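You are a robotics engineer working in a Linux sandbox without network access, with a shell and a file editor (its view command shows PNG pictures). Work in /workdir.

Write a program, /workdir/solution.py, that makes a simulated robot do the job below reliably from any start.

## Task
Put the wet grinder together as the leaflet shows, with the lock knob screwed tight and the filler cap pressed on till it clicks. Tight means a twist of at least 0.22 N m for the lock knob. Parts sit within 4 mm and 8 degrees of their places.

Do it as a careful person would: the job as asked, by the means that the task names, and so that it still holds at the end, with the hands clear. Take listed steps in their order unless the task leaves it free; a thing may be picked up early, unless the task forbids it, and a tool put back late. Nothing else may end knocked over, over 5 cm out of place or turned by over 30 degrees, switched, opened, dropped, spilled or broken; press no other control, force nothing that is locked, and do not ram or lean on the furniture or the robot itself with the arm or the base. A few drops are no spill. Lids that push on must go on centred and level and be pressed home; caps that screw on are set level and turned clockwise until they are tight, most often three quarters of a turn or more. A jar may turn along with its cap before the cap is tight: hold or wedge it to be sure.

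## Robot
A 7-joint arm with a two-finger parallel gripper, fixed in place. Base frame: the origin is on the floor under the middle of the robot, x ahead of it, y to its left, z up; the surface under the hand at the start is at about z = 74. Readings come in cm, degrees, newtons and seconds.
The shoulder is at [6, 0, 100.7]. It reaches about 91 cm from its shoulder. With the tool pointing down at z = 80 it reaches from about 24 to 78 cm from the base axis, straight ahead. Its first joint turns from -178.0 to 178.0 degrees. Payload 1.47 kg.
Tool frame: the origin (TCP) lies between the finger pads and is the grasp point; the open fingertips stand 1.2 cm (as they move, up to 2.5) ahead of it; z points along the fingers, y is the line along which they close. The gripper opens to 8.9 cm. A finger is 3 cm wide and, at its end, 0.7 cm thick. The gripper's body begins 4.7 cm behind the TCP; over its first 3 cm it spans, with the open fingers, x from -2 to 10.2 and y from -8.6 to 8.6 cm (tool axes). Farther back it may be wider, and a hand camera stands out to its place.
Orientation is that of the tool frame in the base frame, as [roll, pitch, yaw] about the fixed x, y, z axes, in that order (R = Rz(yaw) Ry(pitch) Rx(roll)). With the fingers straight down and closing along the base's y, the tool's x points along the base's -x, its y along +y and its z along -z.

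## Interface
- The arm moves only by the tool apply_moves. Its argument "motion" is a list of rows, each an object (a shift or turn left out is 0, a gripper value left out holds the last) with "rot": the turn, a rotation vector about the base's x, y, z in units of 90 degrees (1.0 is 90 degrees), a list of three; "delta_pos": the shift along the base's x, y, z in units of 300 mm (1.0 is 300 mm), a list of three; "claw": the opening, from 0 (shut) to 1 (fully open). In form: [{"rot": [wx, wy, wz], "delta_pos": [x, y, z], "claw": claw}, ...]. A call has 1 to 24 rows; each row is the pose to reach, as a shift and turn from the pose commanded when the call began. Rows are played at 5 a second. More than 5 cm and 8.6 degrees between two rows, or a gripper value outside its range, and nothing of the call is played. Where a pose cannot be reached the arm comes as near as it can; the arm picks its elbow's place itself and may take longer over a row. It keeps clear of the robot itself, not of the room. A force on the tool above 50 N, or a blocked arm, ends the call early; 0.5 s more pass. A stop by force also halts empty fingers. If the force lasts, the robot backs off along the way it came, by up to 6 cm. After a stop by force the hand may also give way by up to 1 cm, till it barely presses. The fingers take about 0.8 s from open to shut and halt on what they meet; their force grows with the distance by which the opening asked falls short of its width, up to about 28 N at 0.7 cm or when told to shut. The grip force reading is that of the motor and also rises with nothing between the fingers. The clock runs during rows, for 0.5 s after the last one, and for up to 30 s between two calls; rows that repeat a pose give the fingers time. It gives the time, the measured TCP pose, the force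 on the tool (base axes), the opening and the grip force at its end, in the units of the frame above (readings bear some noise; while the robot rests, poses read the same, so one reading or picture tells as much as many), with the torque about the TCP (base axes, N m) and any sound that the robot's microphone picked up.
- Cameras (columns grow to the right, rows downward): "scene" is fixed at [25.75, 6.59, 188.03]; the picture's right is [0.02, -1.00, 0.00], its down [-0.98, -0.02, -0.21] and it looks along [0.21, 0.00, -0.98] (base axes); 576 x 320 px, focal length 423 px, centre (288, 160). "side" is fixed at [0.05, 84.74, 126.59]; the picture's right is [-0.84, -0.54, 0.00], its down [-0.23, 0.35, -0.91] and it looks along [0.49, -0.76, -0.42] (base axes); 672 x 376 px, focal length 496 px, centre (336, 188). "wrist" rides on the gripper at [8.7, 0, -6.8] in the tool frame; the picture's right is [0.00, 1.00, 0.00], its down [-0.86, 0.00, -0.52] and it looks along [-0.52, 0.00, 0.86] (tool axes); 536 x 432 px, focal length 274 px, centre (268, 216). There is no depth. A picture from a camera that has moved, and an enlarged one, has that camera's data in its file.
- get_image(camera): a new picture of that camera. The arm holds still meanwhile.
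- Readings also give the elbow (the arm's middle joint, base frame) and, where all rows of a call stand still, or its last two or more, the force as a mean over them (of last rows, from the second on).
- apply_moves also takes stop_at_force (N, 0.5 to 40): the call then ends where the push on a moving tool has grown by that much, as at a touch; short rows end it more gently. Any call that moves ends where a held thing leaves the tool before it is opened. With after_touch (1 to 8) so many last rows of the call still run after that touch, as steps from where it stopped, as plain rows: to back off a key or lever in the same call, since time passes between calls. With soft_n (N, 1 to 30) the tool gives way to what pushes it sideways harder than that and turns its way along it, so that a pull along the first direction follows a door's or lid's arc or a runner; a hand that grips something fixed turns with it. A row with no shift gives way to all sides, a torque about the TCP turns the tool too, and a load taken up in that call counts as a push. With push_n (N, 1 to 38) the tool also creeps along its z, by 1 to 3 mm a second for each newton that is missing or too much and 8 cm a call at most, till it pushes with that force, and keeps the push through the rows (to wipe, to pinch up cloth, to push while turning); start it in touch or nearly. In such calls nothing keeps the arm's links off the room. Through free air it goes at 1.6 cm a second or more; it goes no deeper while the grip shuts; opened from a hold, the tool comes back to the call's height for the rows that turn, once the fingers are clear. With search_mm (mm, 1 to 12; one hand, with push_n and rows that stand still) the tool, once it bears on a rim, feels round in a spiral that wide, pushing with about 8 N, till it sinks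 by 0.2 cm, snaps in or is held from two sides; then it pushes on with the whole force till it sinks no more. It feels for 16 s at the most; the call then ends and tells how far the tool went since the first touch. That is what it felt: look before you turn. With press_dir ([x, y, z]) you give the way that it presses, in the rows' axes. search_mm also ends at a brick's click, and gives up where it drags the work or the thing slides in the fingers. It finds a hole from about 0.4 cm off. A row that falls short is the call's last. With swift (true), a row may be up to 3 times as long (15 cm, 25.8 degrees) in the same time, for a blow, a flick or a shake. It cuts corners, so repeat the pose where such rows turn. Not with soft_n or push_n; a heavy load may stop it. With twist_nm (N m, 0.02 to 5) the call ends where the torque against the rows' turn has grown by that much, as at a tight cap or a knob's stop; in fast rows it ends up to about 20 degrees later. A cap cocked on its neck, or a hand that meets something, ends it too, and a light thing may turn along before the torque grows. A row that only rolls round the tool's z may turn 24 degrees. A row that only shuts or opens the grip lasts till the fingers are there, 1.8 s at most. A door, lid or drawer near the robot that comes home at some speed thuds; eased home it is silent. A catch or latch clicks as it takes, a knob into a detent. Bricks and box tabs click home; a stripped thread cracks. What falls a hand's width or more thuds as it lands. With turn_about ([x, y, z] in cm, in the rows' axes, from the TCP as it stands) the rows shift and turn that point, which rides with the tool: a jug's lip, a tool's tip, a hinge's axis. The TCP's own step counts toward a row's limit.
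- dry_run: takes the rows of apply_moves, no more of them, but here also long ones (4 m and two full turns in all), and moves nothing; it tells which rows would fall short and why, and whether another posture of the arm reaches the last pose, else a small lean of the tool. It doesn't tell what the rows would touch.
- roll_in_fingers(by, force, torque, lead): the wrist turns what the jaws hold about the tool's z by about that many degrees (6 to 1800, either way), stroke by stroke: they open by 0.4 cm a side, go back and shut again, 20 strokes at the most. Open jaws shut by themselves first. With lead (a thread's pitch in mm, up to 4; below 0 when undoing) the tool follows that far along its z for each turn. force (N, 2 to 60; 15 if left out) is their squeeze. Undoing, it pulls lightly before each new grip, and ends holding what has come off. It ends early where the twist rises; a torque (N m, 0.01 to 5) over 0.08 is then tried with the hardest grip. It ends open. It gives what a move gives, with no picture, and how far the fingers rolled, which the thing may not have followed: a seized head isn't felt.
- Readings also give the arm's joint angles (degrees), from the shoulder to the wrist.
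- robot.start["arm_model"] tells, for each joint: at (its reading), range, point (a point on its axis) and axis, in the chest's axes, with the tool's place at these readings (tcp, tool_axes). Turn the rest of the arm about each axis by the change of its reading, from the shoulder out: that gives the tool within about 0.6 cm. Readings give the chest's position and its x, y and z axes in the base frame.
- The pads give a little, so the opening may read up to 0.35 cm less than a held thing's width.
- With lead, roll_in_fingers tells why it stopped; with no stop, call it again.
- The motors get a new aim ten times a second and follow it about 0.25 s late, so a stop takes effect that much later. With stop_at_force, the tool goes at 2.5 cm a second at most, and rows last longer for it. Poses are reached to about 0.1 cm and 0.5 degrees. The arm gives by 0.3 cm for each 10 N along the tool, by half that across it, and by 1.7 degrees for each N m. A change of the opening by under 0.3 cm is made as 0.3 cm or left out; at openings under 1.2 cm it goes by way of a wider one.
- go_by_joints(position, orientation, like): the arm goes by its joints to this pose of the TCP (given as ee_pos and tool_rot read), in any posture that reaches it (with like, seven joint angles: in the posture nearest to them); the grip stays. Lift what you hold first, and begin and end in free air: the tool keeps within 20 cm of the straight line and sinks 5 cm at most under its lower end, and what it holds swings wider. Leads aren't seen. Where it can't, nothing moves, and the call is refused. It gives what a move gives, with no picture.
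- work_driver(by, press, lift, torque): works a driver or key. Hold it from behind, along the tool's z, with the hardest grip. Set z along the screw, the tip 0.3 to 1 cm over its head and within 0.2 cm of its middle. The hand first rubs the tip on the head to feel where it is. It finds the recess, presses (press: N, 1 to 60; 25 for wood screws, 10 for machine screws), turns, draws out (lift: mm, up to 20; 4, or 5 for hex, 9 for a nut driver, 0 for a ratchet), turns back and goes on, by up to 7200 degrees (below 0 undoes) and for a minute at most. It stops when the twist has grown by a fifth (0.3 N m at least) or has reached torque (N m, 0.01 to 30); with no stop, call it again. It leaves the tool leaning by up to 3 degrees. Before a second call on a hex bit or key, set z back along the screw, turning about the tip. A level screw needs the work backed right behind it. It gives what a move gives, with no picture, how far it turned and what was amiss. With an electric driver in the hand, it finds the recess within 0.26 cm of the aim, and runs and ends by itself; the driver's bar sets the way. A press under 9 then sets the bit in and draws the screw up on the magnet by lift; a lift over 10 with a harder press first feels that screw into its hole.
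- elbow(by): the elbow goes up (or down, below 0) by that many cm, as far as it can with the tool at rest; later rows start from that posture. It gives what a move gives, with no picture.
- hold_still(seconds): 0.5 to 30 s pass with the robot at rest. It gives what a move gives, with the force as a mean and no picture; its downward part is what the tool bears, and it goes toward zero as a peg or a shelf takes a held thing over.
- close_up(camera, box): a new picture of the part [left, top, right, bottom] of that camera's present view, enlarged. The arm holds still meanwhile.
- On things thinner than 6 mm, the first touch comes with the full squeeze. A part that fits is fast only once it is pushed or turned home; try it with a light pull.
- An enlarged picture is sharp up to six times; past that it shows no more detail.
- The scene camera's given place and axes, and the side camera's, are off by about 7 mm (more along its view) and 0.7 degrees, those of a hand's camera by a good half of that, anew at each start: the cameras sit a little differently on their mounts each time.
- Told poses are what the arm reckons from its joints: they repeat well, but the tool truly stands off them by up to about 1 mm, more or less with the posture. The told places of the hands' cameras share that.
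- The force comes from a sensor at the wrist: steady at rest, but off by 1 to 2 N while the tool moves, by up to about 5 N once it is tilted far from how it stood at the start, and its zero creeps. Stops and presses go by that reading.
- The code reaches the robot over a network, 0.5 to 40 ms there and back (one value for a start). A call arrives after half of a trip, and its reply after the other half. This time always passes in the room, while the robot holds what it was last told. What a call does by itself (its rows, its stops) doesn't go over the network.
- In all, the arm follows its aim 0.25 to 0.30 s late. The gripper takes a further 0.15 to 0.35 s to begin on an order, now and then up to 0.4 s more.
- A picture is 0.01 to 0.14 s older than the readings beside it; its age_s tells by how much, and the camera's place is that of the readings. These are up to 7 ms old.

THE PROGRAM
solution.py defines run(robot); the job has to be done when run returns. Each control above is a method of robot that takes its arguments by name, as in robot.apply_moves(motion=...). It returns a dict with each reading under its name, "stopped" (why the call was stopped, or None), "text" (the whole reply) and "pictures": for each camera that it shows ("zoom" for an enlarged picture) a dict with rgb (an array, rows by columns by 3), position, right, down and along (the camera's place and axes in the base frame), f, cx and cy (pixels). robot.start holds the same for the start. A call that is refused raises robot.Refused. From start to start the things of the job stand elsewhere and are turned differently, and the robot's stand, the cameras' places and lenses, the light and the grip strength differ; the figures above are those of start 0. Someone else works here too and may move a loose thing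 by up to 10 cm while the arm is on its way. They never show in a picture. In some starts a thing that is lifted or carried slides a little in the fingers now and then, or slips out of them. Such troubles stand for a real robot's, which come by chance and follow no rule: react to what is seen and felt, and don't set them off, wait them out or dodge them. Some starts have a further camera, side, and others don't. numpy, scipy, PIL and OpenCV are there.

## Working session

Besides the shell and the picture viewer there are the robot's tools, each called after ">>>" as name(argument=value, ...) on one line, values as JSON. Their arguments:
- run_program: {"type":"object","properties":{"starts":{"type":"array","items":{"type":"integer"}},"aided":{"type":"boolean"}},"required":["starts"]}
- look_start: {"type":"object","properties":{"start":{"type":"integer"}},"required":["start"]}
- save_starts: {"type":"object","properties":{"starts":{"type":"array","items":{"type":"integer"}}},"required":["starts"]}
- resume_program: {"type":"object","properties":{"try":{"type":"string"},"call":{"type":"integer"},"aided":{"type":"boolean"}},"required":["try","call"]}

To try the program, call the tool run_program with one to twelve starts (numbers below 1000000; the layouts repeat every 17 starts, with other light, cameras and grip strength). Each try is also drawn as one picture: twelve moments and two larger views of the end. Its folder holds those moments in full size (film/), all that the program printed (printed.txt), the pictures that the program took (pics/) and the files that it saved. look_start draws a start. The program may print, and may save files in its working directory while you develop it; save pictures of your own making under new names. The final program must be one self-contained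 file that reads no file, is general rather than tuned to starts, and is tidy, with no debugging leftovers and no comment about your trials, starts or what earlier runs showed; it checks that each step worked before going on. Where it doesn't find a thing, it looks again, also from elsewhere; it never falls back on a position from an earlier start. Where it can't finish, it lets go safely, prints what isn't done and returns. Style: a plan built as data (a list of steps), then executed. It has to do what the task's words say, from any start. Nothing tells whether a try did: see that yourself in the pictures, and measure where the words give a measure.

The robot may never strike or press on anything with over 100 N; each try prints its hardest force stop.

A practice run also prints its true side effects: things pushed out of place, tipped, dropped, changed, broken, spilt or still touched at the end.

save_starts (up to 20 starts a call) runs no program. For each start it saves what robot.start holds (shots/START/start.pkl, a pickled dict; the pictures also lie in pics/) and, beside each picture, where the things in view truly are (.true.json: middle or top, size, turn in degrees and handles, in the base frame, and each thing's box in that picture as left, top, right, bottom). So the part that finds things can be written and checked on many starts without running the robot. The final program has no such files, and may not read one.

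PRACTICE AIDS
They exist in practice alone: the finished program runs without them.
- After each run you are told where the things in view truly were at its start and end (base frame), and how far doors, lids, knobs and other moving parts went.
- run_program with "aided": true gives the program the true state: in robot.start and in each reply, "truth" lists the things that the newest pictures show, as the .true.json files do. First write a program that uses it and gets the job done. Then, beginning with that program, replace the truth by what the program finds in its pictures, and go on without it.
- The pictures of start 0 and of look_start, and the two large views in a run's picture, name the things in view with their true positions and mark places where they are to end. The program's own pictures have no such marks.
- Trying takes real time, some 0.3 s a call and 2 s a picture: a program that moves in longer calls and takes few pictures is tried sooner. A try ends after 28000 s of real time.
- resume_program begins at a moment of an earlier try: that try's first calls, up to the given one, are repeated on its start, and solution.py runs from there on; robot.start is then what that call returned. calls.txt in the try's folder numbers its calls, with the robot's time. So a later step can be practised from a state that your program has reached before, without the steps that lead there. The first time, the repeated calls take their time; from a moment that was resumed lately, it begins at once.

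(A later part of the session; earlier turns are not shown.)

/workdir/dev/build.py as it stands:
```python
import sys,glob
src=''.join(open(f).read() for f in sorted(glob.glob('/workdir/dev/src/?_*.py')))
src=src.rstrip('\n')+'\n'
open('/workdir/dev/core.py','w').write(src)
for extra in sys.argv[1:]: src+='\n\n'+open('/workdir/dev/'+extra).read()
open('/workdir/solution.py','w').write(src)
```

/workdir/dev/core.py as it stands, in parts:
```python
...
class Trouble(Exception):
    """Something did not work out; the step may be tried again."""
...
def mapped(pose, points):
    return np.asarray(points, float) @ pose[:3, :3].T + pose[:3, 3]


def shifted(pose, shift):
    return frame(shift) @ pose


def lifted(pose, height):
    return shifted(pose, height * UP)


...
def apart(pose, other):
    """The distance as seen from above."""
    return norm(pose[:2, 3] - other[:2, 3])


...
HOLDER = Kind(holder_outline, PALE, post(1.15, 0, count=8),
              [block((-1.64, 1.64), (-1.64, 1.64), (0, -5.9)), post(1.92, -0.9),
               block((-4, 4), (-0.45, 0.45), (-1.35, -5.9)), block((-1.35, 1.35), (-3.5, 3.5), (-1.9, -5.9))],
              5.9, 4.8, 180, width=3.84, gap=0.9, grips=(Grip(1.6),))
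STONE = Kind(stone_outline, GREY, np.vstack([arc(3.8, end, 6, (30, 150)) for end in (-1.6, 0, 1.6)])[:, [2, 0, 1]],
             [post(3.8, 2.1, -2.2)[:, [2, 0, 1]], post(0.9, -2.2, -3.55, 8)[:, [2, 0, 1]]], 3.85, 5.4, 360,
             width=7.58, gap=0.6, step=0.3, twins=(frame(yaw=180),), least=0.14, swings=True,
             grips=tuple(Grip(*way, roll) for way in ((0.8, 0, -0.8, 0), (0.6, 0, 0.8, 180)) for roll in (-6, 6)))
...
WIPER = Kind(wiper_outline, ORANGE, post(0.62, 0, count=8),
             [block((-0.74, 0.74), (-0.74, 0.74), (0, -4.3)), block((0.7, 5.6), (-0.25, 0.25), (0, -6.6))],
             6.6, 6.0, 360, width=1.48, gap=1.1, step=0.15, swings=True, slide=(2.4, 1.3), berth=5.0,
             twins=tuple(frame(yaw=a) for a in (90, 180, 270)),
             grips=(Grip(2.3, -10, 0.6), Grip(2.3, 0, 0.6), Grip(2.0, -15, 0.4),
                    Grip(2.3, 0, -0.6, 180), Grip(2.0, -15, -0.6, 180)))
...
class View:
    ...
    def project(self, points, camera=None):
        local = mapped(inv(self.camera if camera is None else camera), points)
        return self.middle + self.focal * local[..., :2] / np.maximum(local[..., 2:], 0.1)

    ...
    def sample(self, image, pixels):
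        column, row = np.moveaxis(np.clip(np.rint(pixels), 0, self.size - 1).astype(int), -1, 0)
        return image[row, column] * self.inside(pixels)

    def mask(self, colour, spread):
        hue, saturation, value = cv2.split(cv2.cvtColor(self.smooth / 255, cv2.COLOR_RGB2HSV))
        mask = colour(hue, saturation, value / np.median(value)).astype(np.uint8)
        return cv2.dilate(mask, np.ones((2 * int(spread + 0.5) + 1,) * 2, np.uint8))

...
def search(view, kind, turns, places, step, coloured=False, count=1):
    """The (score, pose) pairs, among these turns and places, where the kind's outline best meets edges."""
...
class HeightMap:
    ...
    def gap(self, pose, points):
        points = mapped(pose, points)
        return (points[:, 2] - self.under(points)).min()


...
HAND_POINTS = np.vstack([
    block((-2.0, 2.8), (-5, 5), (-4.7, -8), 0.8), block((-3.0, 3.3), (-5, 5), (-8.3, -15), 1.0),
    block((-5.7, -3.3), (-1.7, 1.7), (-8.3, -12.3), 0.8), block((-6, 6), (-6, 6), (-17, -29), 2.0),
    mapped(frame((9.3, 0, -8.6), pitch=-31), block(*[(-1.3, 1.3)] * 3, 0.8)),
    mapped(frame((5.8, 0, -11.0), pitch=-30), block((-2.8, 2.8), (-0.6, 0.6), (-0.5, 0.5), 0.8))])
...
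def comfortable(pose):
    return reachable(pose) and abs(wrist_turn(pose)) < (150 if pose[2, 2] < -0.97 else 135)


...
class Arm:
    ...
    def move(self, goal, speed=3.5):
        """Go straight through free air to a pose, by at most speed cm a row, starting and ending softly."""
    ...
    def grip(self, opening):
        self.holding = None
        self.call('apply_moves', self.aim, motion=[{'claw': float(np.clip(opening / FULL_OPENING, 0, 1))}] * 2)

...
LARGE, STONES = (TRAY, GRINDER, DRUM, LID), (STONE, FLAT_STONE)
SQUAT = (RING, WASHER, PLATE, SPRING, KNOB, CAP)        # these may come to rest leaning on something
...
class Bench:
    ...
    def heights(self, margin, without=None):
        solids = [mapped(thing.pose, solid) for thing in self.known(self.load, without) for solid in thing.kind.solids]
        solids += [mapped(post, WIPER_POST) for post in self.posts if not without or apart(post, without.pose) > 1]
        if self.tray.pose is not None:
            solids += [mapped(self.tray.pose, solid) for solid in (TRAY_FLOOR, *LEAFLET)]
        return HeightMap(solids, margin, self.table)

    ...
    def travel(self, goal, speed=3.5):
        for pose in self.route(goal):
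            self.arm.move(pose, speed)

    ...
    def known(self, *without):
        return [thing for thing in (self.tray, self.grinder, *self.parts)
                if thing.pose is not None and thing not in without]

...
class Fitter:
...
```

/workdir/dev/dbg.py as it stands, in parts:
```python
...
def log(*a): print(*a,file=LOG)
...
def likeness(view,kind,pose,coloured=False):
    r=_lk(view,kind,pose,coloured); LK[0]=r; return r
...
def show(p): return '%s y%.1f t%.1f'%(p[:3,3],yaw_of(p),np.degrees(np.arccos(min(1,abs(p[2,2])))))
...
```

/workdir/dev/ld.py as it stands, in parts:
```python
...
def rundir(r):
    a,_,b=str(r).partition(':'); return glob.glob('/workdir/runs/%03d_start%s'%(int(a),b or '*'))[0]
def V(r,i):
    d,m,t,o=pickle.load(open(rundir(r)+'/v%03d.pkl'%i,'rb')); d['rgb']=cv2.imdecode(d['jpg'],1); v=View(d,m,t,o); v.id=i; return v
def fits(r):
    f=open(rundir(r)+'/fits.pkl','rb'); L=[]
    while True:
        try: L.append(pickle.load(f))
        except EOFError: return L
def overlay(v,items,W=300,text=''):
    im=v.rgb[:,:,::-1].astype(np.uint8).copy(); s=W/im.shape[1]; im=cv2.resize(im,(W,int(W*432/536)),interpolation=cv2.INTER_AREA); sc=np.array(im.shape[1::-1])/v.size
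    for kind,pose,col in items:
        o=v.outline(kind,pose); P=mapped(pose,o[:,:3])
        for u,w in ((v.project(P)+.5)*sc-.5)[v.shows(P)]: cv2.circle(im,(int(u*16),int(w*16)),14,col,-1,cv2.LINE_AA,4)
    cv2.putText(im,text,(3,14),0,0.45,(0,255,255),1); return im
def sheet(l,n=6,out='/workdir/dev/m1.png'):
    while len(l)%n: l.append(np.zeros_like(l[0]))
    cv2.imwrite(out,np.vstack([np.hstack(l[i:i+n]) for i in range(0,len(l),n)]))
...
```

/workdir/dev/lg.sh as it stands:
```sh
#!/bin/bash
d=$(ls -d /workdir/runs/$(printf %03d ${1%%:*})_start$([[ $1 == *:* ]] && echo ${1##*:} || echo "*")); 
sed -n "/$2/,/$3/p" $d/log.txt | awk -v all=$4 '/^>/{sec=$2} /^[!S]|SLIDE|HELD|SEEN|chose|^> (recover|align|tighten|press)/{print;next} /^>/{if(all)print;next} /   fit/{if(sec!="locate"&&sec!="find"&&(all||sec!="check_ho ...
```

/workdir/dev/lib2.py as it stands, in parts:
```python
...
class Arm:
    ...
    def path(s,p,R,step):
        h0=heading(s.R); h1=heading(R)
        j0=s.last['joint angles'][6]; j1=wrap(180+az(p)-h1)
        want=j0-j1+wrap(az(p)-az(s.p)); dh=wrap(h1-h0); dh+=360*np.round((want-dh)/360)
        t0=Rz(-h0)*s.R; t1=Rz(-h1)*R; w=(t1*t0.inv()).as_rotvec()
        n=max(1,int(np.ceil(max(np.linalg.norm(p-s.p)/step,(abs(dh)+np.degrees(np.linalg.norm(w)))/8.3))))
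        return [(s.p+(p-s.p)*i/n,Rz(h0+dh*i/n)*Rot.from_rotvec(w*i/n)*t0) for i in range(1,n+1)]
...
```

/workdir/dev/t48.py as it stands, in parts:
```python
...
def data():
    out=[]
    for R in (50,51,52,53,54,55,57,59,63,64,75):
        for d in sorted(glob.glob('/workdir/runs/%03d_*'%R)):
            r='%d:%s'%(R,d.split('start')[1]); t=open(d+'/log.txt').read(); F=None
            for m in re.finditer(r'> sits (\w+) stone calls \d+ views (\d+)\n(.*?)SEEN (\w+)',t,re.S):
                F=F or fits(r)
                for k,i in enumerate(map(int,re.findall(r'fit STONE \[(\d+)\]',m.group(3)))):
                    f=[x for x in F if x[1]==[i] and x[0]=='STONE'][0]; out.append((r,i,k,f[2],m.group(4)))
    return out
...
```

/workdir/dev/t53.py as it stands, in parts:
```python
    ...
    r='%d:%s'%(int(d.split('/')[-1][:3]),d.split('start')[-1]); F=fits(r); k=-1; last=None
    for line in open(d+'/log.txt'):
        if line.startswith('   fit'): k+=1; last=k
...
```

>>> resume_program(try="runs/095_start198", call=60)

```text
start 198: the program ran to its end; ended at 284 s after 81 calls; force stops 0; side effects: none; picture: runs/098_start198/film.png
truly, at the start (base frame, cm): wet grinder middle [48.4, -29.8, 85.6], turned -134.0 degrees; drive ring middle [37.8, -51.6, 75.0], turned -136.0 degrees; grinder drum middle [58.0, -5.0, 79.4], turned -135.0 degrees; nylon washer middle [29.5, -59.6, 75.4], turned -136.0 degrees; roller holder middle [30.5, -46.2, 77.3], turned -136.0 degrees; roller stone middle [20.9, -34.6, 78.2], turned -136.0 degrees; batter wiper middle [25.5, -39.9, 77.7], turned 134.0 degrees; roller stone middle [14.2, -41.1, 78.2], turned -136.0 degrees; batter wiper middle [19.7, -45.5, 77.7], turned 134.0 degrees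; pressure plate middle [24.2, -52.9, 75.2], turned -136.0 degrees; steel spring middle [32.9, -55.7, 75.3], turned -136.0 degrees; drum lid middle [78.9, -21.3, 77.9], turned -125.0 degrees; lock knob middle [42.6, -57.4, 75.5], turned -136.0 degrees; filler cap middle [35.6, -63.8, 75.1], turned -136.0 degrees; teal tray middle [27.6, -49.0, 76.7], turned -136.0 degrees
truly, at the end (base frame, cm): wet grinder middle [48.4, -29.8, 85.6], turned -134.0 degrees; drive ring middle [45.0, -26.3, 82.1], turned 1.0 degrees; grinder drum middle [58.0, -5.0, 79.4], turned -135.0 degrees; nylon washer middle [29.5, -59.6, 75.4], turned -136.0 degrees; roller holder middle [30.5, -46.2, 77.3], turned -136.0 degrees; roller stone middle [20.9, -34.6, 78.2], turned -136.0 degrees; batter wiper middle [25.5, -39.9, 77.7], turned 134.0 degrees; roller stone middle [14.2, -41.1, 78.2], turned -136.0 degrees; batter wiper middle [19.7, -45.5, 77.7], turned 134.0 degrees; pressure plate middle [24.2, -52.9, 75.2], turned -136.0 degrees; steel spring middle [32.9, -55.7, 75.3], turned -136.0 degrees; drum lid middle [78.9, -21.3, 77.9], turned -125.0 degrees; lock knob middle [42.6, -57.4, 75.5], turned -136.0 degrees; filler cap middle [35.6, -63.8, 75.1], turned -136.0 degrees
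Giving up: stop.  Not done: place drum, place nylon washer, place roller holder, align roller holder, place first stone, place second stone, place first wiper, place second wiper, place pressure plate, place spring, place lock knob, tighten lock knob, place lid, place filler cap, press filler cap
```

```bash
cd /workdir/dev; ./lg.sh 98:198 "STEP 0" "STEP 1" | cut -c1-190 | head -70
```

```text
STEP 0 place drive ring robot
 chose 1.13 72.0 Grip(depth=0.8,pitch=39,offset=1.15,heading=0.0,roll=0.0) -132.0
 chose 1.13 72.0 Grip(depth=0.8,pitch=39,offset=1.15,heading=0.0,roll=0.0) -132.0
 fit RING [24] [ 39.75 -45.53 76.21] y71.0 t23.5 d [ 0. 0.06 -0.04] q0.82
 fit RING [23,24] [ 39.74 -45.41 76.1 ] y70.8 t23.5 d [-0. -0. -0.14] q0.68
 239.8 2 [40.09,-45.43,77.75] [167.9,18.0,-113.1] F [0.5,0.1,0.5] M [-0.03,0.06,0.03] w 5.19 26.8
 fit RING [25] [ 39.75 -45.42 76.1 ] y71.0 t22.2 d [ 0.01 -0.01 -0. ] q0.90
 HELD drive ring pick [0.62 0. 1.56] seen-held (([ 0. ,-0.02, 0. ]),([ 0.72,-0.86,-0.58]))
 fit STUD [26] [ 44.92 -26.28 97.31] y-44.8 t0.0 d [ 0.01 0.01 -0. ] q1.00
 260.1 24 {sf: 4.0} [45.5,-26.24,95.67] [-179.5,38.7,3.5] F [0.3,-0.1,0.5] M [0.04,-0.07,-0.02] w 5.19 27.1 
 265.5 24 {sf: 4.0} [45.45,-26.21,90.96] [-179.5,38.7,3.5] F [0.4,-0.6,0.4] M [0.09,-0.03,-0.06] w 5.19 27.9 
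 270.8 24 {sf: 4.0} [45.46,-26.23,86.14] [-179.5,38.7,3.5] F [0.2,-0.3,0.1] M [0.05,-0.04,-0.03] w 5.19 27.5 
 273.5 12 {sf: 4.0} [45.47,-26.24,84.37] [-179.5,38.7,3.5] F [0.3,-0.4,0.9] M [0.05,-0.05,-0.04] w 5.19 27.4 stopped in row 11: FORCE
 fit RING [28] [ 44.87 -26.28 82.65] y-176.8 t0.1 d [0.07 0. 0.04] q0.75
 SEEN True lk 0.36
```

```bash
cd /workdir/dev; cat > x_rim.py <<'E'
_lift=Fitter.lift; _dropped=[]; _rng=np.random.default_rng()
def lift(self,part):
    r=_lift(self,part); b=self.bench
    if part.kind in SQUAT and part.kind not in _dropped:
        _dropped.append(part.kind)
        rad=np.vstack(part.kind.solids)[:,0].max(); here=mapped(inv(b.tray.pose),part.place)
        off=_rng.choice([-1,1])*(0.35+_rng.uniform(0.1,0.45)*rad)
        room=b.heights(0.5); best=None
        for x in np.arange(-14,18,1.0):
            for side in (-1,1):
                P=mapped(b.tray.pose,(x,side*(9.7+off),0)); P[2]=b.table+1.3+part.kind.height-part.kind.perch+0.4
                goal=shifted(part.pose,P-part.place)
                if min(apart(goal,o.pose)-(4 if o.kind in (STONE,HOLDER,WIPER) else 0) for o in b.known(part) if o.kind not in LARGE)<rad+4: continue
                if any(apart(goal,p)<7 for p in b.posts): continue
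                t=goal@inv(b.held)
                if comfortable(t) and room.gap(t,HAND_POINTS)>0.5:
                    c=apart(goal,part.pose)+_rng.uniform(0,8)
                    if best is None or c<best[0]: best=(c,t,goal)
        if best:
            b.travel(lifted(best[1],3)); self.arm.move(best[1],0.6); log('INJECT',part.name,off,best[2][:3,3])
            self.arm.grip(part.kind.width+1.2)
            raise Trouble('injected slip')
    return r
Fitter.lift=lift
E
python build.py dbg.py x_rim.py
```

```text
(no output)
```

>>> run_program(starts=[188,189,191,193])

```text
start 188: the program ran to its end; ended at 1564 s after 640 calls; force stops 0; side effects: none; picture: runs/099_start188/film.png
truly, at the start (base frame, cm): wet grinder middle [45.0, 17.9, 85.6], turned -85.0 degrees; drive ring middle [55.1, -4.4, 75.0], turned -88.0 degrees; grinder drum middle [34.5, 42.5, 79.4], turned -90.0 degrees; nylon washer middle [55.5, -15.9, 75.4], turned -88.0 degrees; roller holder middle [46.2, -6.2, 77.3], turned -88.0 degrees; roller stone middle [31.1, -5.5, 78.2], turned -88.0 degrees; batter wiper middle [38.1, -5.7, 77.7], turned -178.0 degrees; roller stone middle [31.4, -14.8, 78.2], turned -88.0 degrees; batter wiper middle [38.4, -13.7, 77.7], turned -178.0 degrees; pressure plate middle [47.0, -15.4, 75.2], turned -88.0 degrees; steel spring middle [54.8, -10.7, 75.3], turned -88.0 degrees; drum lid middle [59.9, 45.4, 77.9], turned -85.0 degrees; lock knob middle [62.6, -4.6, 75.5], turned -88.0 degrees; filler cap middle [62.6, -14.1, 75.1], turned -88.0 degrees; teal tray middle [46.3, -10.2, 76.7], turned -88.0 degrees
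truly, at the end (base frame, cm): wet grinder middle [45.0, 17.9, 85.6], turned -85.0 degrees; grinder drum middle [40.1, 17.6, 88.1], turned -115.0 degrees; roller holder middle [40.1, 17.6, 89.4], turned -84.0 degrees; roller stone middle [40.7, 12.4, 88.3], turned -82.0 degrees; batter wiper middle [46.0, 18.3, 88.1], turned -84.0 degrees; roller stone middle [39.5, 22.7, 88.3], turned 98.0 degrees; batter wiper middle [34.1, 16.8, 88.1], turned 96.0 degrees; pressure plate middle [40.1, 17.5, 93.2], turned -38.0 degrees; steel spring middle [54.6, -22.3, 74.8], turned 4.0 degrees; drum lid middle [59.9, 45.4, 77.9], turned -85.0 degrees; lock knob middle [56.0, -13.0, 76.7], turned -61.0 degrees; filler cap middle [57.8, -21.1, 76.7], turned -107.0 degrees; teal tray middle [43.0, -11.5, 77.7], turned -109.0 degrees
place drive ring: injected slip
place nylon washer: injected slip
place pressure plate: injected slip
place spring: injected slip
place spring: it slipped out of the fingers
place spring: it could not be measured
place spring: it could not be measured
place spring: it could not be measured
place spring: it could not be measured
place spring: there is no room to grip it
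place spring: there is no room to grip it
Giving up: could not place the spring.  Not done: place spring, place lock knob, tighten lock knob, place lid, place filler cap, press filler cap

start 189: the program ran to its end; ended at 1810 s after 688 calls; force stops 0; side effects: none; picture: runs/099_start189/film.png
truly, at the start (base frame, cm): wet grinder middle [36.6, -33.9, 85.6], turned -137.0 degrees; drive ring middle [31.8, -58.0, 75.0], turned -135.0 degrees; grinder drum middle [50.9, -12.0, 79.4], turned -135.0 degrees; nylon washer middle [23.7, -66.1, 75.4], turned -135.0 degrees; roller holder middle [24.4, -52.7, 77.3], turned -135.0 degrees; roller stone middle [14.6, -41.3, 78.2], turned -135.0 degrees; batter wiper middle [19.3, -46.5, 77.7], turned 135.0 degrees; roller stone middle [8.0, -47.9, 78.2], turned -135.0 degrees; batter wiper middle [13.6, -52.1, 77.7], turned 135.0 degrees; pressure plate middle [18.2, -59.5, 75.2], turned -135.0 degrees; steel spring middle [27.0, -62.1, 75.3], turned -135.0 degrees; drum lid middle [71.0, -28.5, 77.9], turned -138.0 degrees; lock knob middle [36.8, -63.6, 75.5], turned -135.0 degrees; filler cap middle [29.8, -70.2, 75.1], turned -135.0 degrees; teal tray middle [21.6, -55.5, 76.7], turned -135.0 degrees
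truly, at the end (base frame, cm): wet grinder middle [36.6, -33.9, 85.6], turned -137.0 degrees; grinder drum middle [33.2, -30.4, 88.1], turned -170.0 degrees; roller holder middle [33.2, -30.3, 89.4], turned -134.0 degrees; roller stone middle [36.8, -26.6, 88.3], turned 47.0 degrees; batter wiper middle [37.6, -34.5, 88.1], turned -134.0 degrees; roller stone middle [29.7, -34.0, 88.3], turned -134.0 degrees; batter wiper middle [28.9, -26.1, 88.1], turned 46.0 degrees; pressure plate middle [33.3, -30.2, 93.2], turned -83.0 degrees; steel spring middle [41.1, -34.5, 85.3], turned 152.0 degrees; drum lid middle [71.0, -28.5, 77.9], turned -138.0 degrees; lock knob middle [36.7, -63.6, 75.5], turned -135.0 degrees; filler cap middle [29.8, -70.1, 75.1], turned -135.0 degrees
place drive ring: injected slip
place nylon washer: injected slip
place pressure plate: injected slip
place spring: injected slip
place spring: it does not sit in its place
place spring: there is no room to grip it
place spring: it is not where it was
place spring: there is no room to grip it
place spring: it could not be measured
place spring: it could not be measured
place spring: there is no room to grip it
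Giving up: could not place the spring.  Not done: place spring, place lock knob, tighten lock knob, place lid, place filler cap, press filler cap

start 191: the program ran to its end; ended at 720 s after 420 calls; force stops 0; side effects: none; picture: runs/099_start191/film.png
truly, at the start (base frame, cm): wet grinder middle [39.0, 39.6, 85.6], turned -48.0 degrees; drive ring middle [62.1, 34.4, 75.0], turned -44.0 degrees; grinder drum middle [16.6, 53.5, 79.4], turned -46.0 degrees; nylon washer middle [70.4, 26.4, 75.4], turned -44.0 degrees; roller holder middle [56.9, 26.9, 77.3], turned -44.0 degrees; roller stone middle [45.7, 16.9, 78.2], turned -44.0 degrees; batter wiper middle [50.8, 21.6, 77.7], turned -134.0 degrees; roller stone middle [52.4, 10.4, 78.2], turned -44.0 degrees; batter wiper middle [56.6, 16.1, 77.7], turned -134.0 degrees; pressure plate middle [63.9, 20.8, 75.2], turned -44.0 degrees; steel spring middle [66.3, 29.6, 75.3], turned -44.0 degrees; drum lid middle [35.9, 72.4, 77.9], turned -49.0 degrees; lock knob middle [67.7, 39.4, 75.5], turned -44.0 degrees; filler cap middle [74.3, 32.6, 75.1], turned -44.0 degrees
truly, at the end (base frame, cm): wet grinder middle [39.0, 39.6, 85.6], turned -48.0 degrees; drive ring middle [35.3, 36.4, 82.1], turned -19.0 degrees; grinder drum middle [35.3, 36.3, 88.1], turned -70.0 degrees; roller holder middle [35.3, 36.4, 89.4], turned -46.0 degrees; roller stone middle [38.9, 32.7, 88.3], turned -46.0 degrees; batter wiper middle [39.6, 40.5, 88.1], turned -46.0 degrees; roller stone middle [31.8, 40.0, 88.3], turned 135.0 degrees; batter wiper middle [31.0, 32.2, 88.1], turned 134.0 degrees; pressure plate middle [54.1, 33.6, 75.9], turned -44.0 degrees; steel spring middle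 [66.3, 29.6, 75.3], turned -44.0 degrees; drum lid middle [35.9, 72.4, 77.9], turned -49.0 degrees; lock knob middle [67.7, 39.4, 75.5], turned -44.0 degrees; filler cap middle [74.3, 32.6, 75.1], turned -44.0 degrees
place nylon washer: injected slip
place pressure plate: it is not where it was
place pressure plate: injected slip
place pressure plate: there is no room to grip it
place pressure plate: there is no room to grip it
place pressure plate: there is no room to grip it
place pressure plate: there is no room to grip it
place pressure plate: there is no room to grip it
place pressure plate: there is no room to grip it
Giving up: could not place the pressure plate.  Not done: place pressure plate, place spring, place lock knob, tighten lock knob, place lid, place filler cap, press filler cap

start 193: the program ran to its end; ended at 1082 s after 557 calls; force stops 0; side effects: none; picture: runs/099_start193/film.png
truly, at the start (base frame, cm): wet grinder middle [37.0, 33.5, 85.6], turned -40.0 degrees; drive ring middle [62.4, 27.0, 75.0], turned -45.0 degrees; grinder drum middle [13.5, 49.5, 79.4], turned -49.0 degrees; nylon washer middle [70.6, 19.0, 75.4], turned -45.0 degrees; roller holder middle [57.2, 19.6, 77.3], turned -45.0 degrees; roller stone middle [45.9, 9.7, 78.2], turned -45.0 degrees; batter wiper middle [51.0, 14.4, 77.7], turned -135.0 degrees; roller stone middle [52.5, 3.1, 78.2], turned -45.0 degrees; batter wiper middle [56.7, 8.8, 77.7], turned -135.0 degrees; pressure plate middle [64.1, 13.5, 75.2], turned -45.0 degrees; steel spring middle [66.6, 22.3, 75.3], turned -45.0 degrees; drum lid middle [32.6, 69.3, 77.9], turned -43.0 degrees; lock knob middle [68.0, 32.0, 75.5], turned -45.0 degrees; filler cap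 middle [74.6, 25.1, 75.1], turned -45.0 degrees
truly, at the end (base frame, cm): wet grinder middle [37.0, 33.5, 85.6], turned -40.0 degrees; drive ring middle [33.8, 29.8, 82.1], turned -142.0 degrees; grinder drum middle [33.8, 29.6, 88.1], turned -95.0 degrees; nylon washer middle [33.9, 29.7, 91.3], turned 42.0 degrees; roller holder middle [33.8, 29.7, 89.4], turned -39.0 degrees; roller stone middle [29.8, 32.8, 88.3], turned 143.0 degrees; batter wiper middle [37.6, 34.3, 88.1], turned -39.0 degrees; roller stone middle [37.9, 26.6, 88.3], turned -38.0 degrees; batter wiper middle [30.1, 25.0, 88.1], turned 141.0 degrees; pressure plate middle [33.9, 29.8, 93.2], turned -20.0 degrees; steel spring middle [27.4, 29.3, 85.3], turned 156.0 degrees; drum lid middle [32.6, 69.3, 77.9], turned -43.0 degrees; lock knob middle [68.2, 32.4, 75.5], turned -44.0 degrees; filler cap middle [74.9, 25.6, 75.1], turned -44.0 degrees
place drive ring: injected slip
place nylon washer: injected slip
place pressure plate: injected slip
place spring: injected slip
place spring: the fingers met something on the way down
place spring: it is not where it was
place spring: it is not where it was
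place spring: it does not sit in its place
place spring: there is no room to grip it
place spring: the fingers did not close on it
place spring: it is not where it was
Giving up: could not place the spring.  Not done: place spring, place lock knob, tighten lock knob, place lid, place filler cap, press filler cap
```

```bash
cd /workdir; for d in runs/0[5-9][0-9]_*; do grep -q "injected" $d/printed.txt || grep -h "slipped out" $d/printed.txt | sed "s/^/$(basename $d) /"; done > /tmp/sl.txt; cut -d' ' -f2- /tmp/sl.txt | sort | uniq -c | sort -rn; cut -d' ' -f1 /tmp/sl.txt | sort -u | wc -l; ls -d runs/0[5-9][0-9]_* | wc -l; cd dev; ./lg.sh 99:188 "STEP 10" "STEP 11" | cut -c1-200 | head -120
```

```text
     15 place drum: it slipped out of the fingers
      9 place second stone: it slipped out of the fingers
      8 place drive ring: it slipped out of the fingers
      7 place pressure plate: it slipped out of the fingers
      7 place lid: it slipped out of the fingers
      7 place first stone: it slipped out of the fingers
      3 place roller holder: it slipped out of the fingers
      2 place nylon washer: it slipped out of the fingers
44
223
STEP 10 place spring robot
 chose 0.02 168.0 Grip(depth=1.3,pitch=0.0,offset=0.0,heading=0.0,roll=0.0) -156.0
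 fit SPRING [98] [ 54.77 -10.73 76.05] y168.0 t0.0 d [-0.02 -0.02 -0. ] q0.94
 fit SPRING [97,98] [ 54.84 -10.72 76.15] y168.0 t0.0 d [-0.01 -0.01 0.1 ] q0.69
 676.8 2 [54.81,-10.74,77.33] [-179.8,0.0,-12.0] F [-0.4,-0.1,0.0] M [0.04,-0.07,0.0] w 1.73 27.5
 fit SPRING [99] [ 54.84 -10.74 76.13] y168.0 t0.1 d [ 0. 0. -0.02] q0.92
 HELD spring pick [0.02 0. 1.18] seen-held (([ 0. ,-0. , 0.02]),([-0.15, 0.1 ,-0. ]))
! transfer injected slip lk 0.68
> recover
 chose 0.03 162.0 Grip(depth=1.3,pitch=0.0,offset=0.0,heading=0.0,roll=0.0) -156.0
 fit SPRING [103] [ 38.22 -11.17 76.15] y162.0 t0.0 d [-0.01 -0.01 0. ] q0.72
 fit SPRING [102,103] [ 38.23 -11.18 76.18] y162.0 t0.0 d [-0.05 -0.01 0.04] q0.44
 715.0 2 [38.26,-11.18,77.37] [180.0,0.0,-17.8] F [0.0,-0.1,0.0] M [-0.12,0.14,0.1] w 1.8 27.5
 fit SPRING [104] [ 38.28 -11.15 76.18] y162.2 t0.3 d [ 0.04 0.02 -0. ] q0.58
 HELD spring pick [-0.03 0. 1.19] seen-held (([ 0.03,-0.04, 0. ]),([ 0.26, 0.2 ,-0. ]))
! sight it slipped out of the fingers lk 0.17
! transfer it slipped out of the fingers lk 0.17
> recover
! locate it could not be measured lk 0.22
> recover
! locate it could not be measured lk 0.34
> recover
! locate it could not be measured lk 0.32
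> recover
! locate it could not be measured lk 0.35
> recover
 chose inf 0.0 Grip(depth=1.3,pitch=0.0,offset=0.0,heading=0.0,roll=0.0) -156.0
! transfer there is no room to grip it lk 0.43
> recover
 chose inf 0.0 Grip(depth=1.3,pitch=0.0,offset=0.0,heading=0.0,roll=0.0) -156.0
! transfer there is no room to grip it lk 0.40
> recover
```

```bash
cd /workdir/dev; grep -n "715.0" -A14 ../runs/099_start188/log.txt | cut -c1-220; echo; grep -n " 676.8" -A6 ../runs/099_start188/log.txt | cut -c1-220; python - <<'E'
from ld import *
L=[]
for r,ids in (('99:188',range(100,112)),):
    for i in ids:
        v=V(r,i); L.append(overlay(v,[],230,str(i)))
import re
for r in ('99:189','99:193'):
    t=open(rundir(r)+'/log.txt').read(); t=t[t.index('INJECT spring'):]
    a=int(re.search(r'views (\d+)',t).group(1))
    for i in range(a+1,a+13): L.append(overlay(V(r,i),[],230,r+' '+str(i)))
sheet(L,6)
E
```

```text
877:   715.0 apply 2  [38.26, -11.18, 77.37] [180.0, 0.0, -17.8] F [0.0, -0.1, 0.0] M [-0.12, 0.14, 0.1] w 1.8 27.5 J [-17   0  -1] mean force: [-0.05, 0.07, -0.06]
878-   fit SPRING [104] [ 38.28 -11.15  76.18] y162.2 t0.3 d [ 0.04  0.02 -0.  ] q0.58
879-  HELD spring pick [-0.03  0.    1.19] seen-held (array([ 0.03, -0.04,  0.  ]), array([ 0.26,  0.2 , -0.  ]))
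880-> lift spring calls 317 views 104
881-   717.1 apply 8  [38.18, -11.18, 79.88] [-179.8, -0.1, -18.1] F [-0.6, 1.3, -3.1] M [-0.18, 0.05, 0.13] w 1.76 27.5 J [-17  -3   1] 
882-> sight spindle calls 318 views 104
883-   718.9 apply 6  [38.13, -11.18, 90.3] [-179.7, 0.1, -18.3] F [0.5, 0.0, -4.1] M [0.02, 0.32, -0.02] w 1.4 27.8 J [-17  -7   5] 
884-! sight it slipped out of the fingers lk 0.17
885-! transfer it slipped out of the fingers lk 0.17
886-> recover calls 319 views 104
887-> release spring calls 319 views 104
888-   720.2 apply 2  [38.14, -11.17, 90.39] [-179.8, -0.1, -18.3] F [0.0, 0.3, 0.2] M [-0.01, 0.01, 0.0] w 2.66 0.1 J [-17  -8   5] mean force: [-0.09, 0.41, -1.15]
889-   722.0 apply 6 {'stop_at_force': 8} [38.16, -11.13, 93.34] [-179.8, -0.1, -18.3] F [-0.5, 0.4, -0.6] M [-0.01, -0.06, 0.01] w 2.66 0.1 J [-16  -8   5] 
890-> locate spring calls 321 views 104
891-   726.6 apply 11 {'stop_at_force': 12} [34.08, -6.61, 86.48] [-179.7, -18.1, -49.1] F [-0.4, 0.3, -0.2] M [-0.01, -0.06, 0.02] w 2.66 0.0 J [  6 -14  53] 

831:   676.8 apply 2  [54.81, -10.74, 77.33] [-179.8, 0.0, -12.0] F [-0.4, -0.1, 0.0] M [0.04, -0.07, 0.0] w 1.73 27.5 J [-6  5 -4] mean force: [-0.4, 0.11, 0.01]
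832-   fit SPRING [99] [ 54.84 -10.74  76.13] y168.0 t0.1 d [ 0.    0.   -0.02] q0.92
833-  HELD spring pick [0.02 0.   1.18] seen-held (array([ 0.  , -0.  ,  0.02]), array([-0.15,  0.1 , -0.  ]))
834-> lift spring calls 301 views 99
835-   679.0 apply 8  [54.88, -10.69, 79.8] [-179.8, 0.0, -12.0] F [-0.7, 0.2, -0.4] M [0.0, -0.1, 0.0] w 1.73 28.6 J [-7  4 -3] 
836-   680.7 apply 6  [55.58, -20.2, 81.63] [-179.8, 0.0, -12.0] F [0.0, 0.4, -0.3] M [-0.02, 0.0, 0.0] w 1.73 28.0 J [ -9   6 -14] 
837-   683.1 apply 9  [55.59, -20.17, 78.62] [-179.8, 0.0, -12.0] F [-0.5, 0.0, 0.0] M [0.03, -0.07, 0.0] w 1.73 28.0 J [ -8   6 -14] 
```

View /workdir/dev/m1.png

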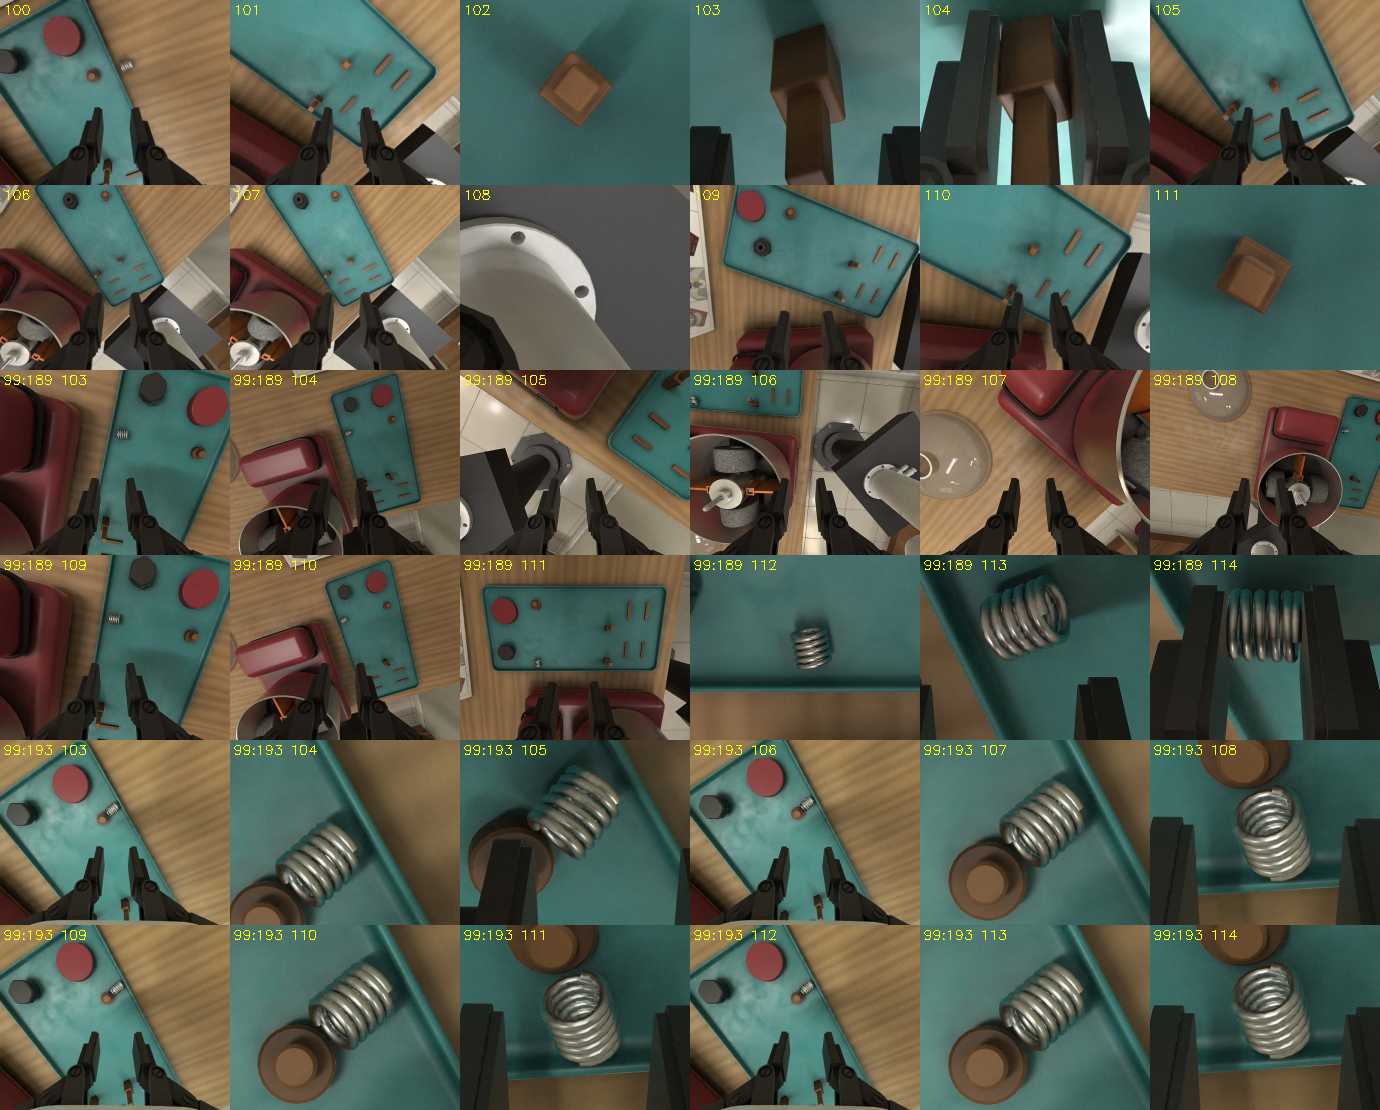

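```bash
cd /workdir/dev; python build.py dbg.py x_rim.py; cat > t54.py <<'E'
from ld import *
import re,collections
R=collections.defaultdict(list)
def tops(d):
    r='%d:%s'%(int(d.split('/')[-1][:3]),d.split('start')[-1]); F=fits(r); k=-1; last=None
    for line in open(d+'/log.txt'):
        if line.startswith('   fit'): k+=1; last=k
        elif line.startswith('> transfer') and last is not None:
            n,ids,p0,(p,q,_)=F[last]; kind=getattr(core,n)
            if kind in SQUAT: yield r,n,kind,V(r,ids[0]),p,q
runs=[d for d in sorted(glob.glob('/workdir/runs/0[5-7][0-9]_*')) if os.path.exists(d+'/fits.pkl') and os.path.exists(d+'/state15.pkl')][-90:]
for d in runs:
    for r,n,kind,v,p,q in tops(d):
        share=v.sample(v.mask(kind.colour,0),v.project(mapped(p,kind.face))).mean()
        R[n].append((q,likeness(v,kind,p),q*likeness(v,kind,p),share))
for n,a in R.items(): a=np.array(a); print(n,len(a),'min',a.min(0),'p5',np.percentile(a,5,axis=0),'med',np.median(a,0))
for d in sorted(glob.glob('/workdir/runs/099_*')):
    for r,n,kind,v,p,q in tops(d):
        print(r,n,v.id,show(p),'q %.2f lk %.2f share %.2f'%(q,likeness(v,kind,p),v.sample(v.mask(kind.colour,0),v.project(mapped(p,kind.face))).mean()))
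E
python t54.py
```

```text
CAP 88 min [0.05 0.02 0.   0.25] p5 [0.13 0.05 0.01 0.5 ] med [0.3  0.12 0.03 1.  ]
RING 121 min [0.08 0.05 0.   0.25] p5 [0.65 0.37 0.25 0.75] med [0.79 0.43 0.32 0.75]
WASHER 90 min [0.65 0.31 0.2  1.  ] p5 [0.87 0.56 0.5  1.  ] med [0.93 0.62 0.57 1.  ]
PLATE 97 min [0.01 0.49 0.01 0.25] p5 [0.77 0.54 0.43 1.  ] med [0.87 0.59 0.51 1.  ]
SPRING 92 min [0.   0.39 0.   0.62] p5 [0.68 0.42 0.31 1.  ] med [0.85 0.52 0.45 1.  ]
KNOB 93 min [0.   0.26 0.   0.25] p5 [0.6  0.28 0.18 1.  ] med [0.73 0.34 0.24 1.  ]
99:188 RING 16 [55.13 -4.37 75.76] y-0.0 t0.0 q 1.00 lk 0.58 share 1.00
99:188 RING 20 [56.18 -1.32 76.31] y-0.6 t12.3 q 0.94 lk 0.47 share 1.00
99:188 WASHER 34 [ 55.49 -15.87  75.66] y-0.0 t0.0 q 1.00 lk 0.87 share 1.00
99:188 WASHER 38 [ 56.6  -20.93  75.21] y-2.4 t23.4 q 0.62 lk 0.50 share 1.00
99:188 PLATE 86 [ 46.98 -15.38  76.14] y-0.0 t0.0 q 1.00 lk 0.79 share 1.00
99:188 PLATE 90 [ 44.58 -18.49  76.73] y0.5 t12.5 q 1.00 lk 0.88 share 1.00
99:188 SPRING 97 [ 54.85 -10.71  76.05] y0.0 t0.0 q 0.81 lk 0.68 share 1.00
99:188 SPRING 102 [ 38.55 -11.32  76.37] y0.0 t18.4 q 0.25 lk 0.17 share 0.38
99:188 SPRING 200 [ 72.58 -12.87  75.99] y0.0 t18.4 q 0.72 lk 0.42 share 1.00
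99:188 SPRING 202 [ 72.62 -12.89  76.07] y0.0 t18.8 q 0.69 lk 0.38 share 1.00
99:189 RING 16 [ 31.83 -57.94  75.66] y-0.0 t0.0 q 1.00 lk 0.59 share 1.00
99:189 RING 20 [ 38.74 -56.6   75.84] y1.0 t17.8 q 0.87 lk 0.55 share 0.62
99:189 WASHER 34 [ 23.7  -66.1   75.67] y0.0 t0.0 q 1.00 lk 0.88 share 1.00
99:189 WASHER 38 [ 22.3  -68.67  75.27] y2.6 t21.7 q 0.87 lk 0.80 share 1.00
99:189 PLATE 88 [ 18.25 -59.53  76.11] y-0.0 t0.0 q 1.00 lk 0.81 share 1.00
99:189 PLATE 92 [ 13.62 -63.15  76.96] y3.9 t23.8 q 0.95 lk 0.68 share 1.00
99:189 SPRING 100 [ 26.96 -62.07  76.2 ] y-0.0 t0.0 q 0.88 lk 0.62 share 1.00
99:189 SPRING 112 [ 33.55 -56.91  76.34] y-1.4 t18.3 q 0.67 lk 0.33 share 0.88
99:189 SPRING 128 [35.37  3.33 76.02] y-0.0 t10.9 q 0.72 lk 0.48 share 1.00
99:189 SPRING 130 [37.22  2.69 76.09] y-2.7 t25.8 q 0.83 lk 0.47 share 1.00
99:189 SPRING 140 [ 8.2   5.18 75.93] y0.3 t10.2 q 0.28 lk 0.28 share 1.00
99:189 SPRING 214 [ 56.62 -68.69  75.99] y-2.6 t25.9 q 0.39 lk 0.29 share 0.62
99:191 RING 17 [62.08 34.41 75.72] y-0.0 t0.0 q 0.91 lk 0.61 share 1.00
99:191 RING 23 [39.94 31.1  82.75] y-114.5 t0.0 q 1.00 lk 0.64 share 1.00
99:191 WASHER 37 [70.38 26.41 75.65] y0.0 t0.0 q 1.00 lk 0.88 share 1.00
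99:191 WASHER 41 [72.41 24.29 75.22] y-1.8 t23.0 q 0.85 lk 0.82 share 1.00
99:191 PLATE 91 [63.91 20.86 76.11] y-0.0 t0.0 q 1.00 lk 0.83 share 1.00
99:191 PLATE 95 [60.23 27.4  76.15] y-0.0 t0.0 q 0.97 lk 0.84 share 1.00
99:191 PLATE 99 [53.84 33.9  76.72] y-4.0 t23.0 q 1.00 lk 0.77 share 0.75
99:191 PLATE 101 [53.84 33.88 76.75] y-0.8 t23.8 q 0.94 lk 0.77 share 1.00
99:191 PLATE 103 [53.86 33.89 76.72] y-1.3 t22.4 q 1.00 lk 0.80 share 1.00
99:191 PLATE 105 [53.83 33.89 76.73] y-1.3 t22.4 q 1.00 lk 0.80 share 1.00
99:191 PLATE 107 [53.85 33.88 76.69] y-3.1 t22.4 q 1.00 lk 0.80 share 1.00
99:191 PLATE 109 [53.84 33.9  76.76] y-3.9 t22.9 q 1.00 lk 0.80 share 1.00
99:193 RING 16 [62.35 26.98 75.8 ] y-0.0 t0.0 q 1.00 lk 0.60 share 1.00
99:193 RING 20 [60.94 29.53 76.42] y-1.3 t14.4 q 0.98 lk 0.52 share 1.00
99:193 WASHER 34 [70.53 18.96 75.72] y0.0 t0.0 q 1.00 lk 0.88 share 1.00
99:193 WASHER 38 [69.67 14.09 75.32] y-2.7 t22.0 q 0.92 lk 0.82 share 1.00
99:193 PLATE 89 [63.99 13.45 76.17] y-0.0 t0.0 q 1.00 lk 0.82 share 1.00
99:193 PLATE 93 [68.48 13.75 76.81] y-1.3 t12.9 q 1.00 lk 0.87 share 1.00
99:193 SPRING 100 [66.49 22.26 76.22] y0.0 t0.0 q 0.85 lk 0.60 share 1.00
99:193 SPRING 104 [72.62 17.74 76.45] y-3.0 t25.9 q 0.75 lk 0.35 share 0.88
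99:193 SPRING 107 [70.94 19.19 76.43] y4.2 t33.2 q 0.58 lk 0.40 share 0.25
99:193 SPRING 110 [70.9  19.02 76.43] y0.0 t25.1 q 0.72 lk 0.45 share 0.25
99:193 SPRING 113 [70.92 19.17 76.39] y4.0 t33.0 q 0.64 lk 0.41 share 0.25
99:193 SPRING 137 [69.22 53.75 75.94] y0.4 t10.3 q 0.53 lk 0.40 share 0.75
99:193 SPRING 147 [70.51 19.56 76.39] y-4.5 t32.8 q 0.58 lk 0.34 share 0.50
99:193 SPRING 150 [70.77 19.69 76.47] y-0.0 t24.9 q 0.83 lk 0.43 share 0.25
```

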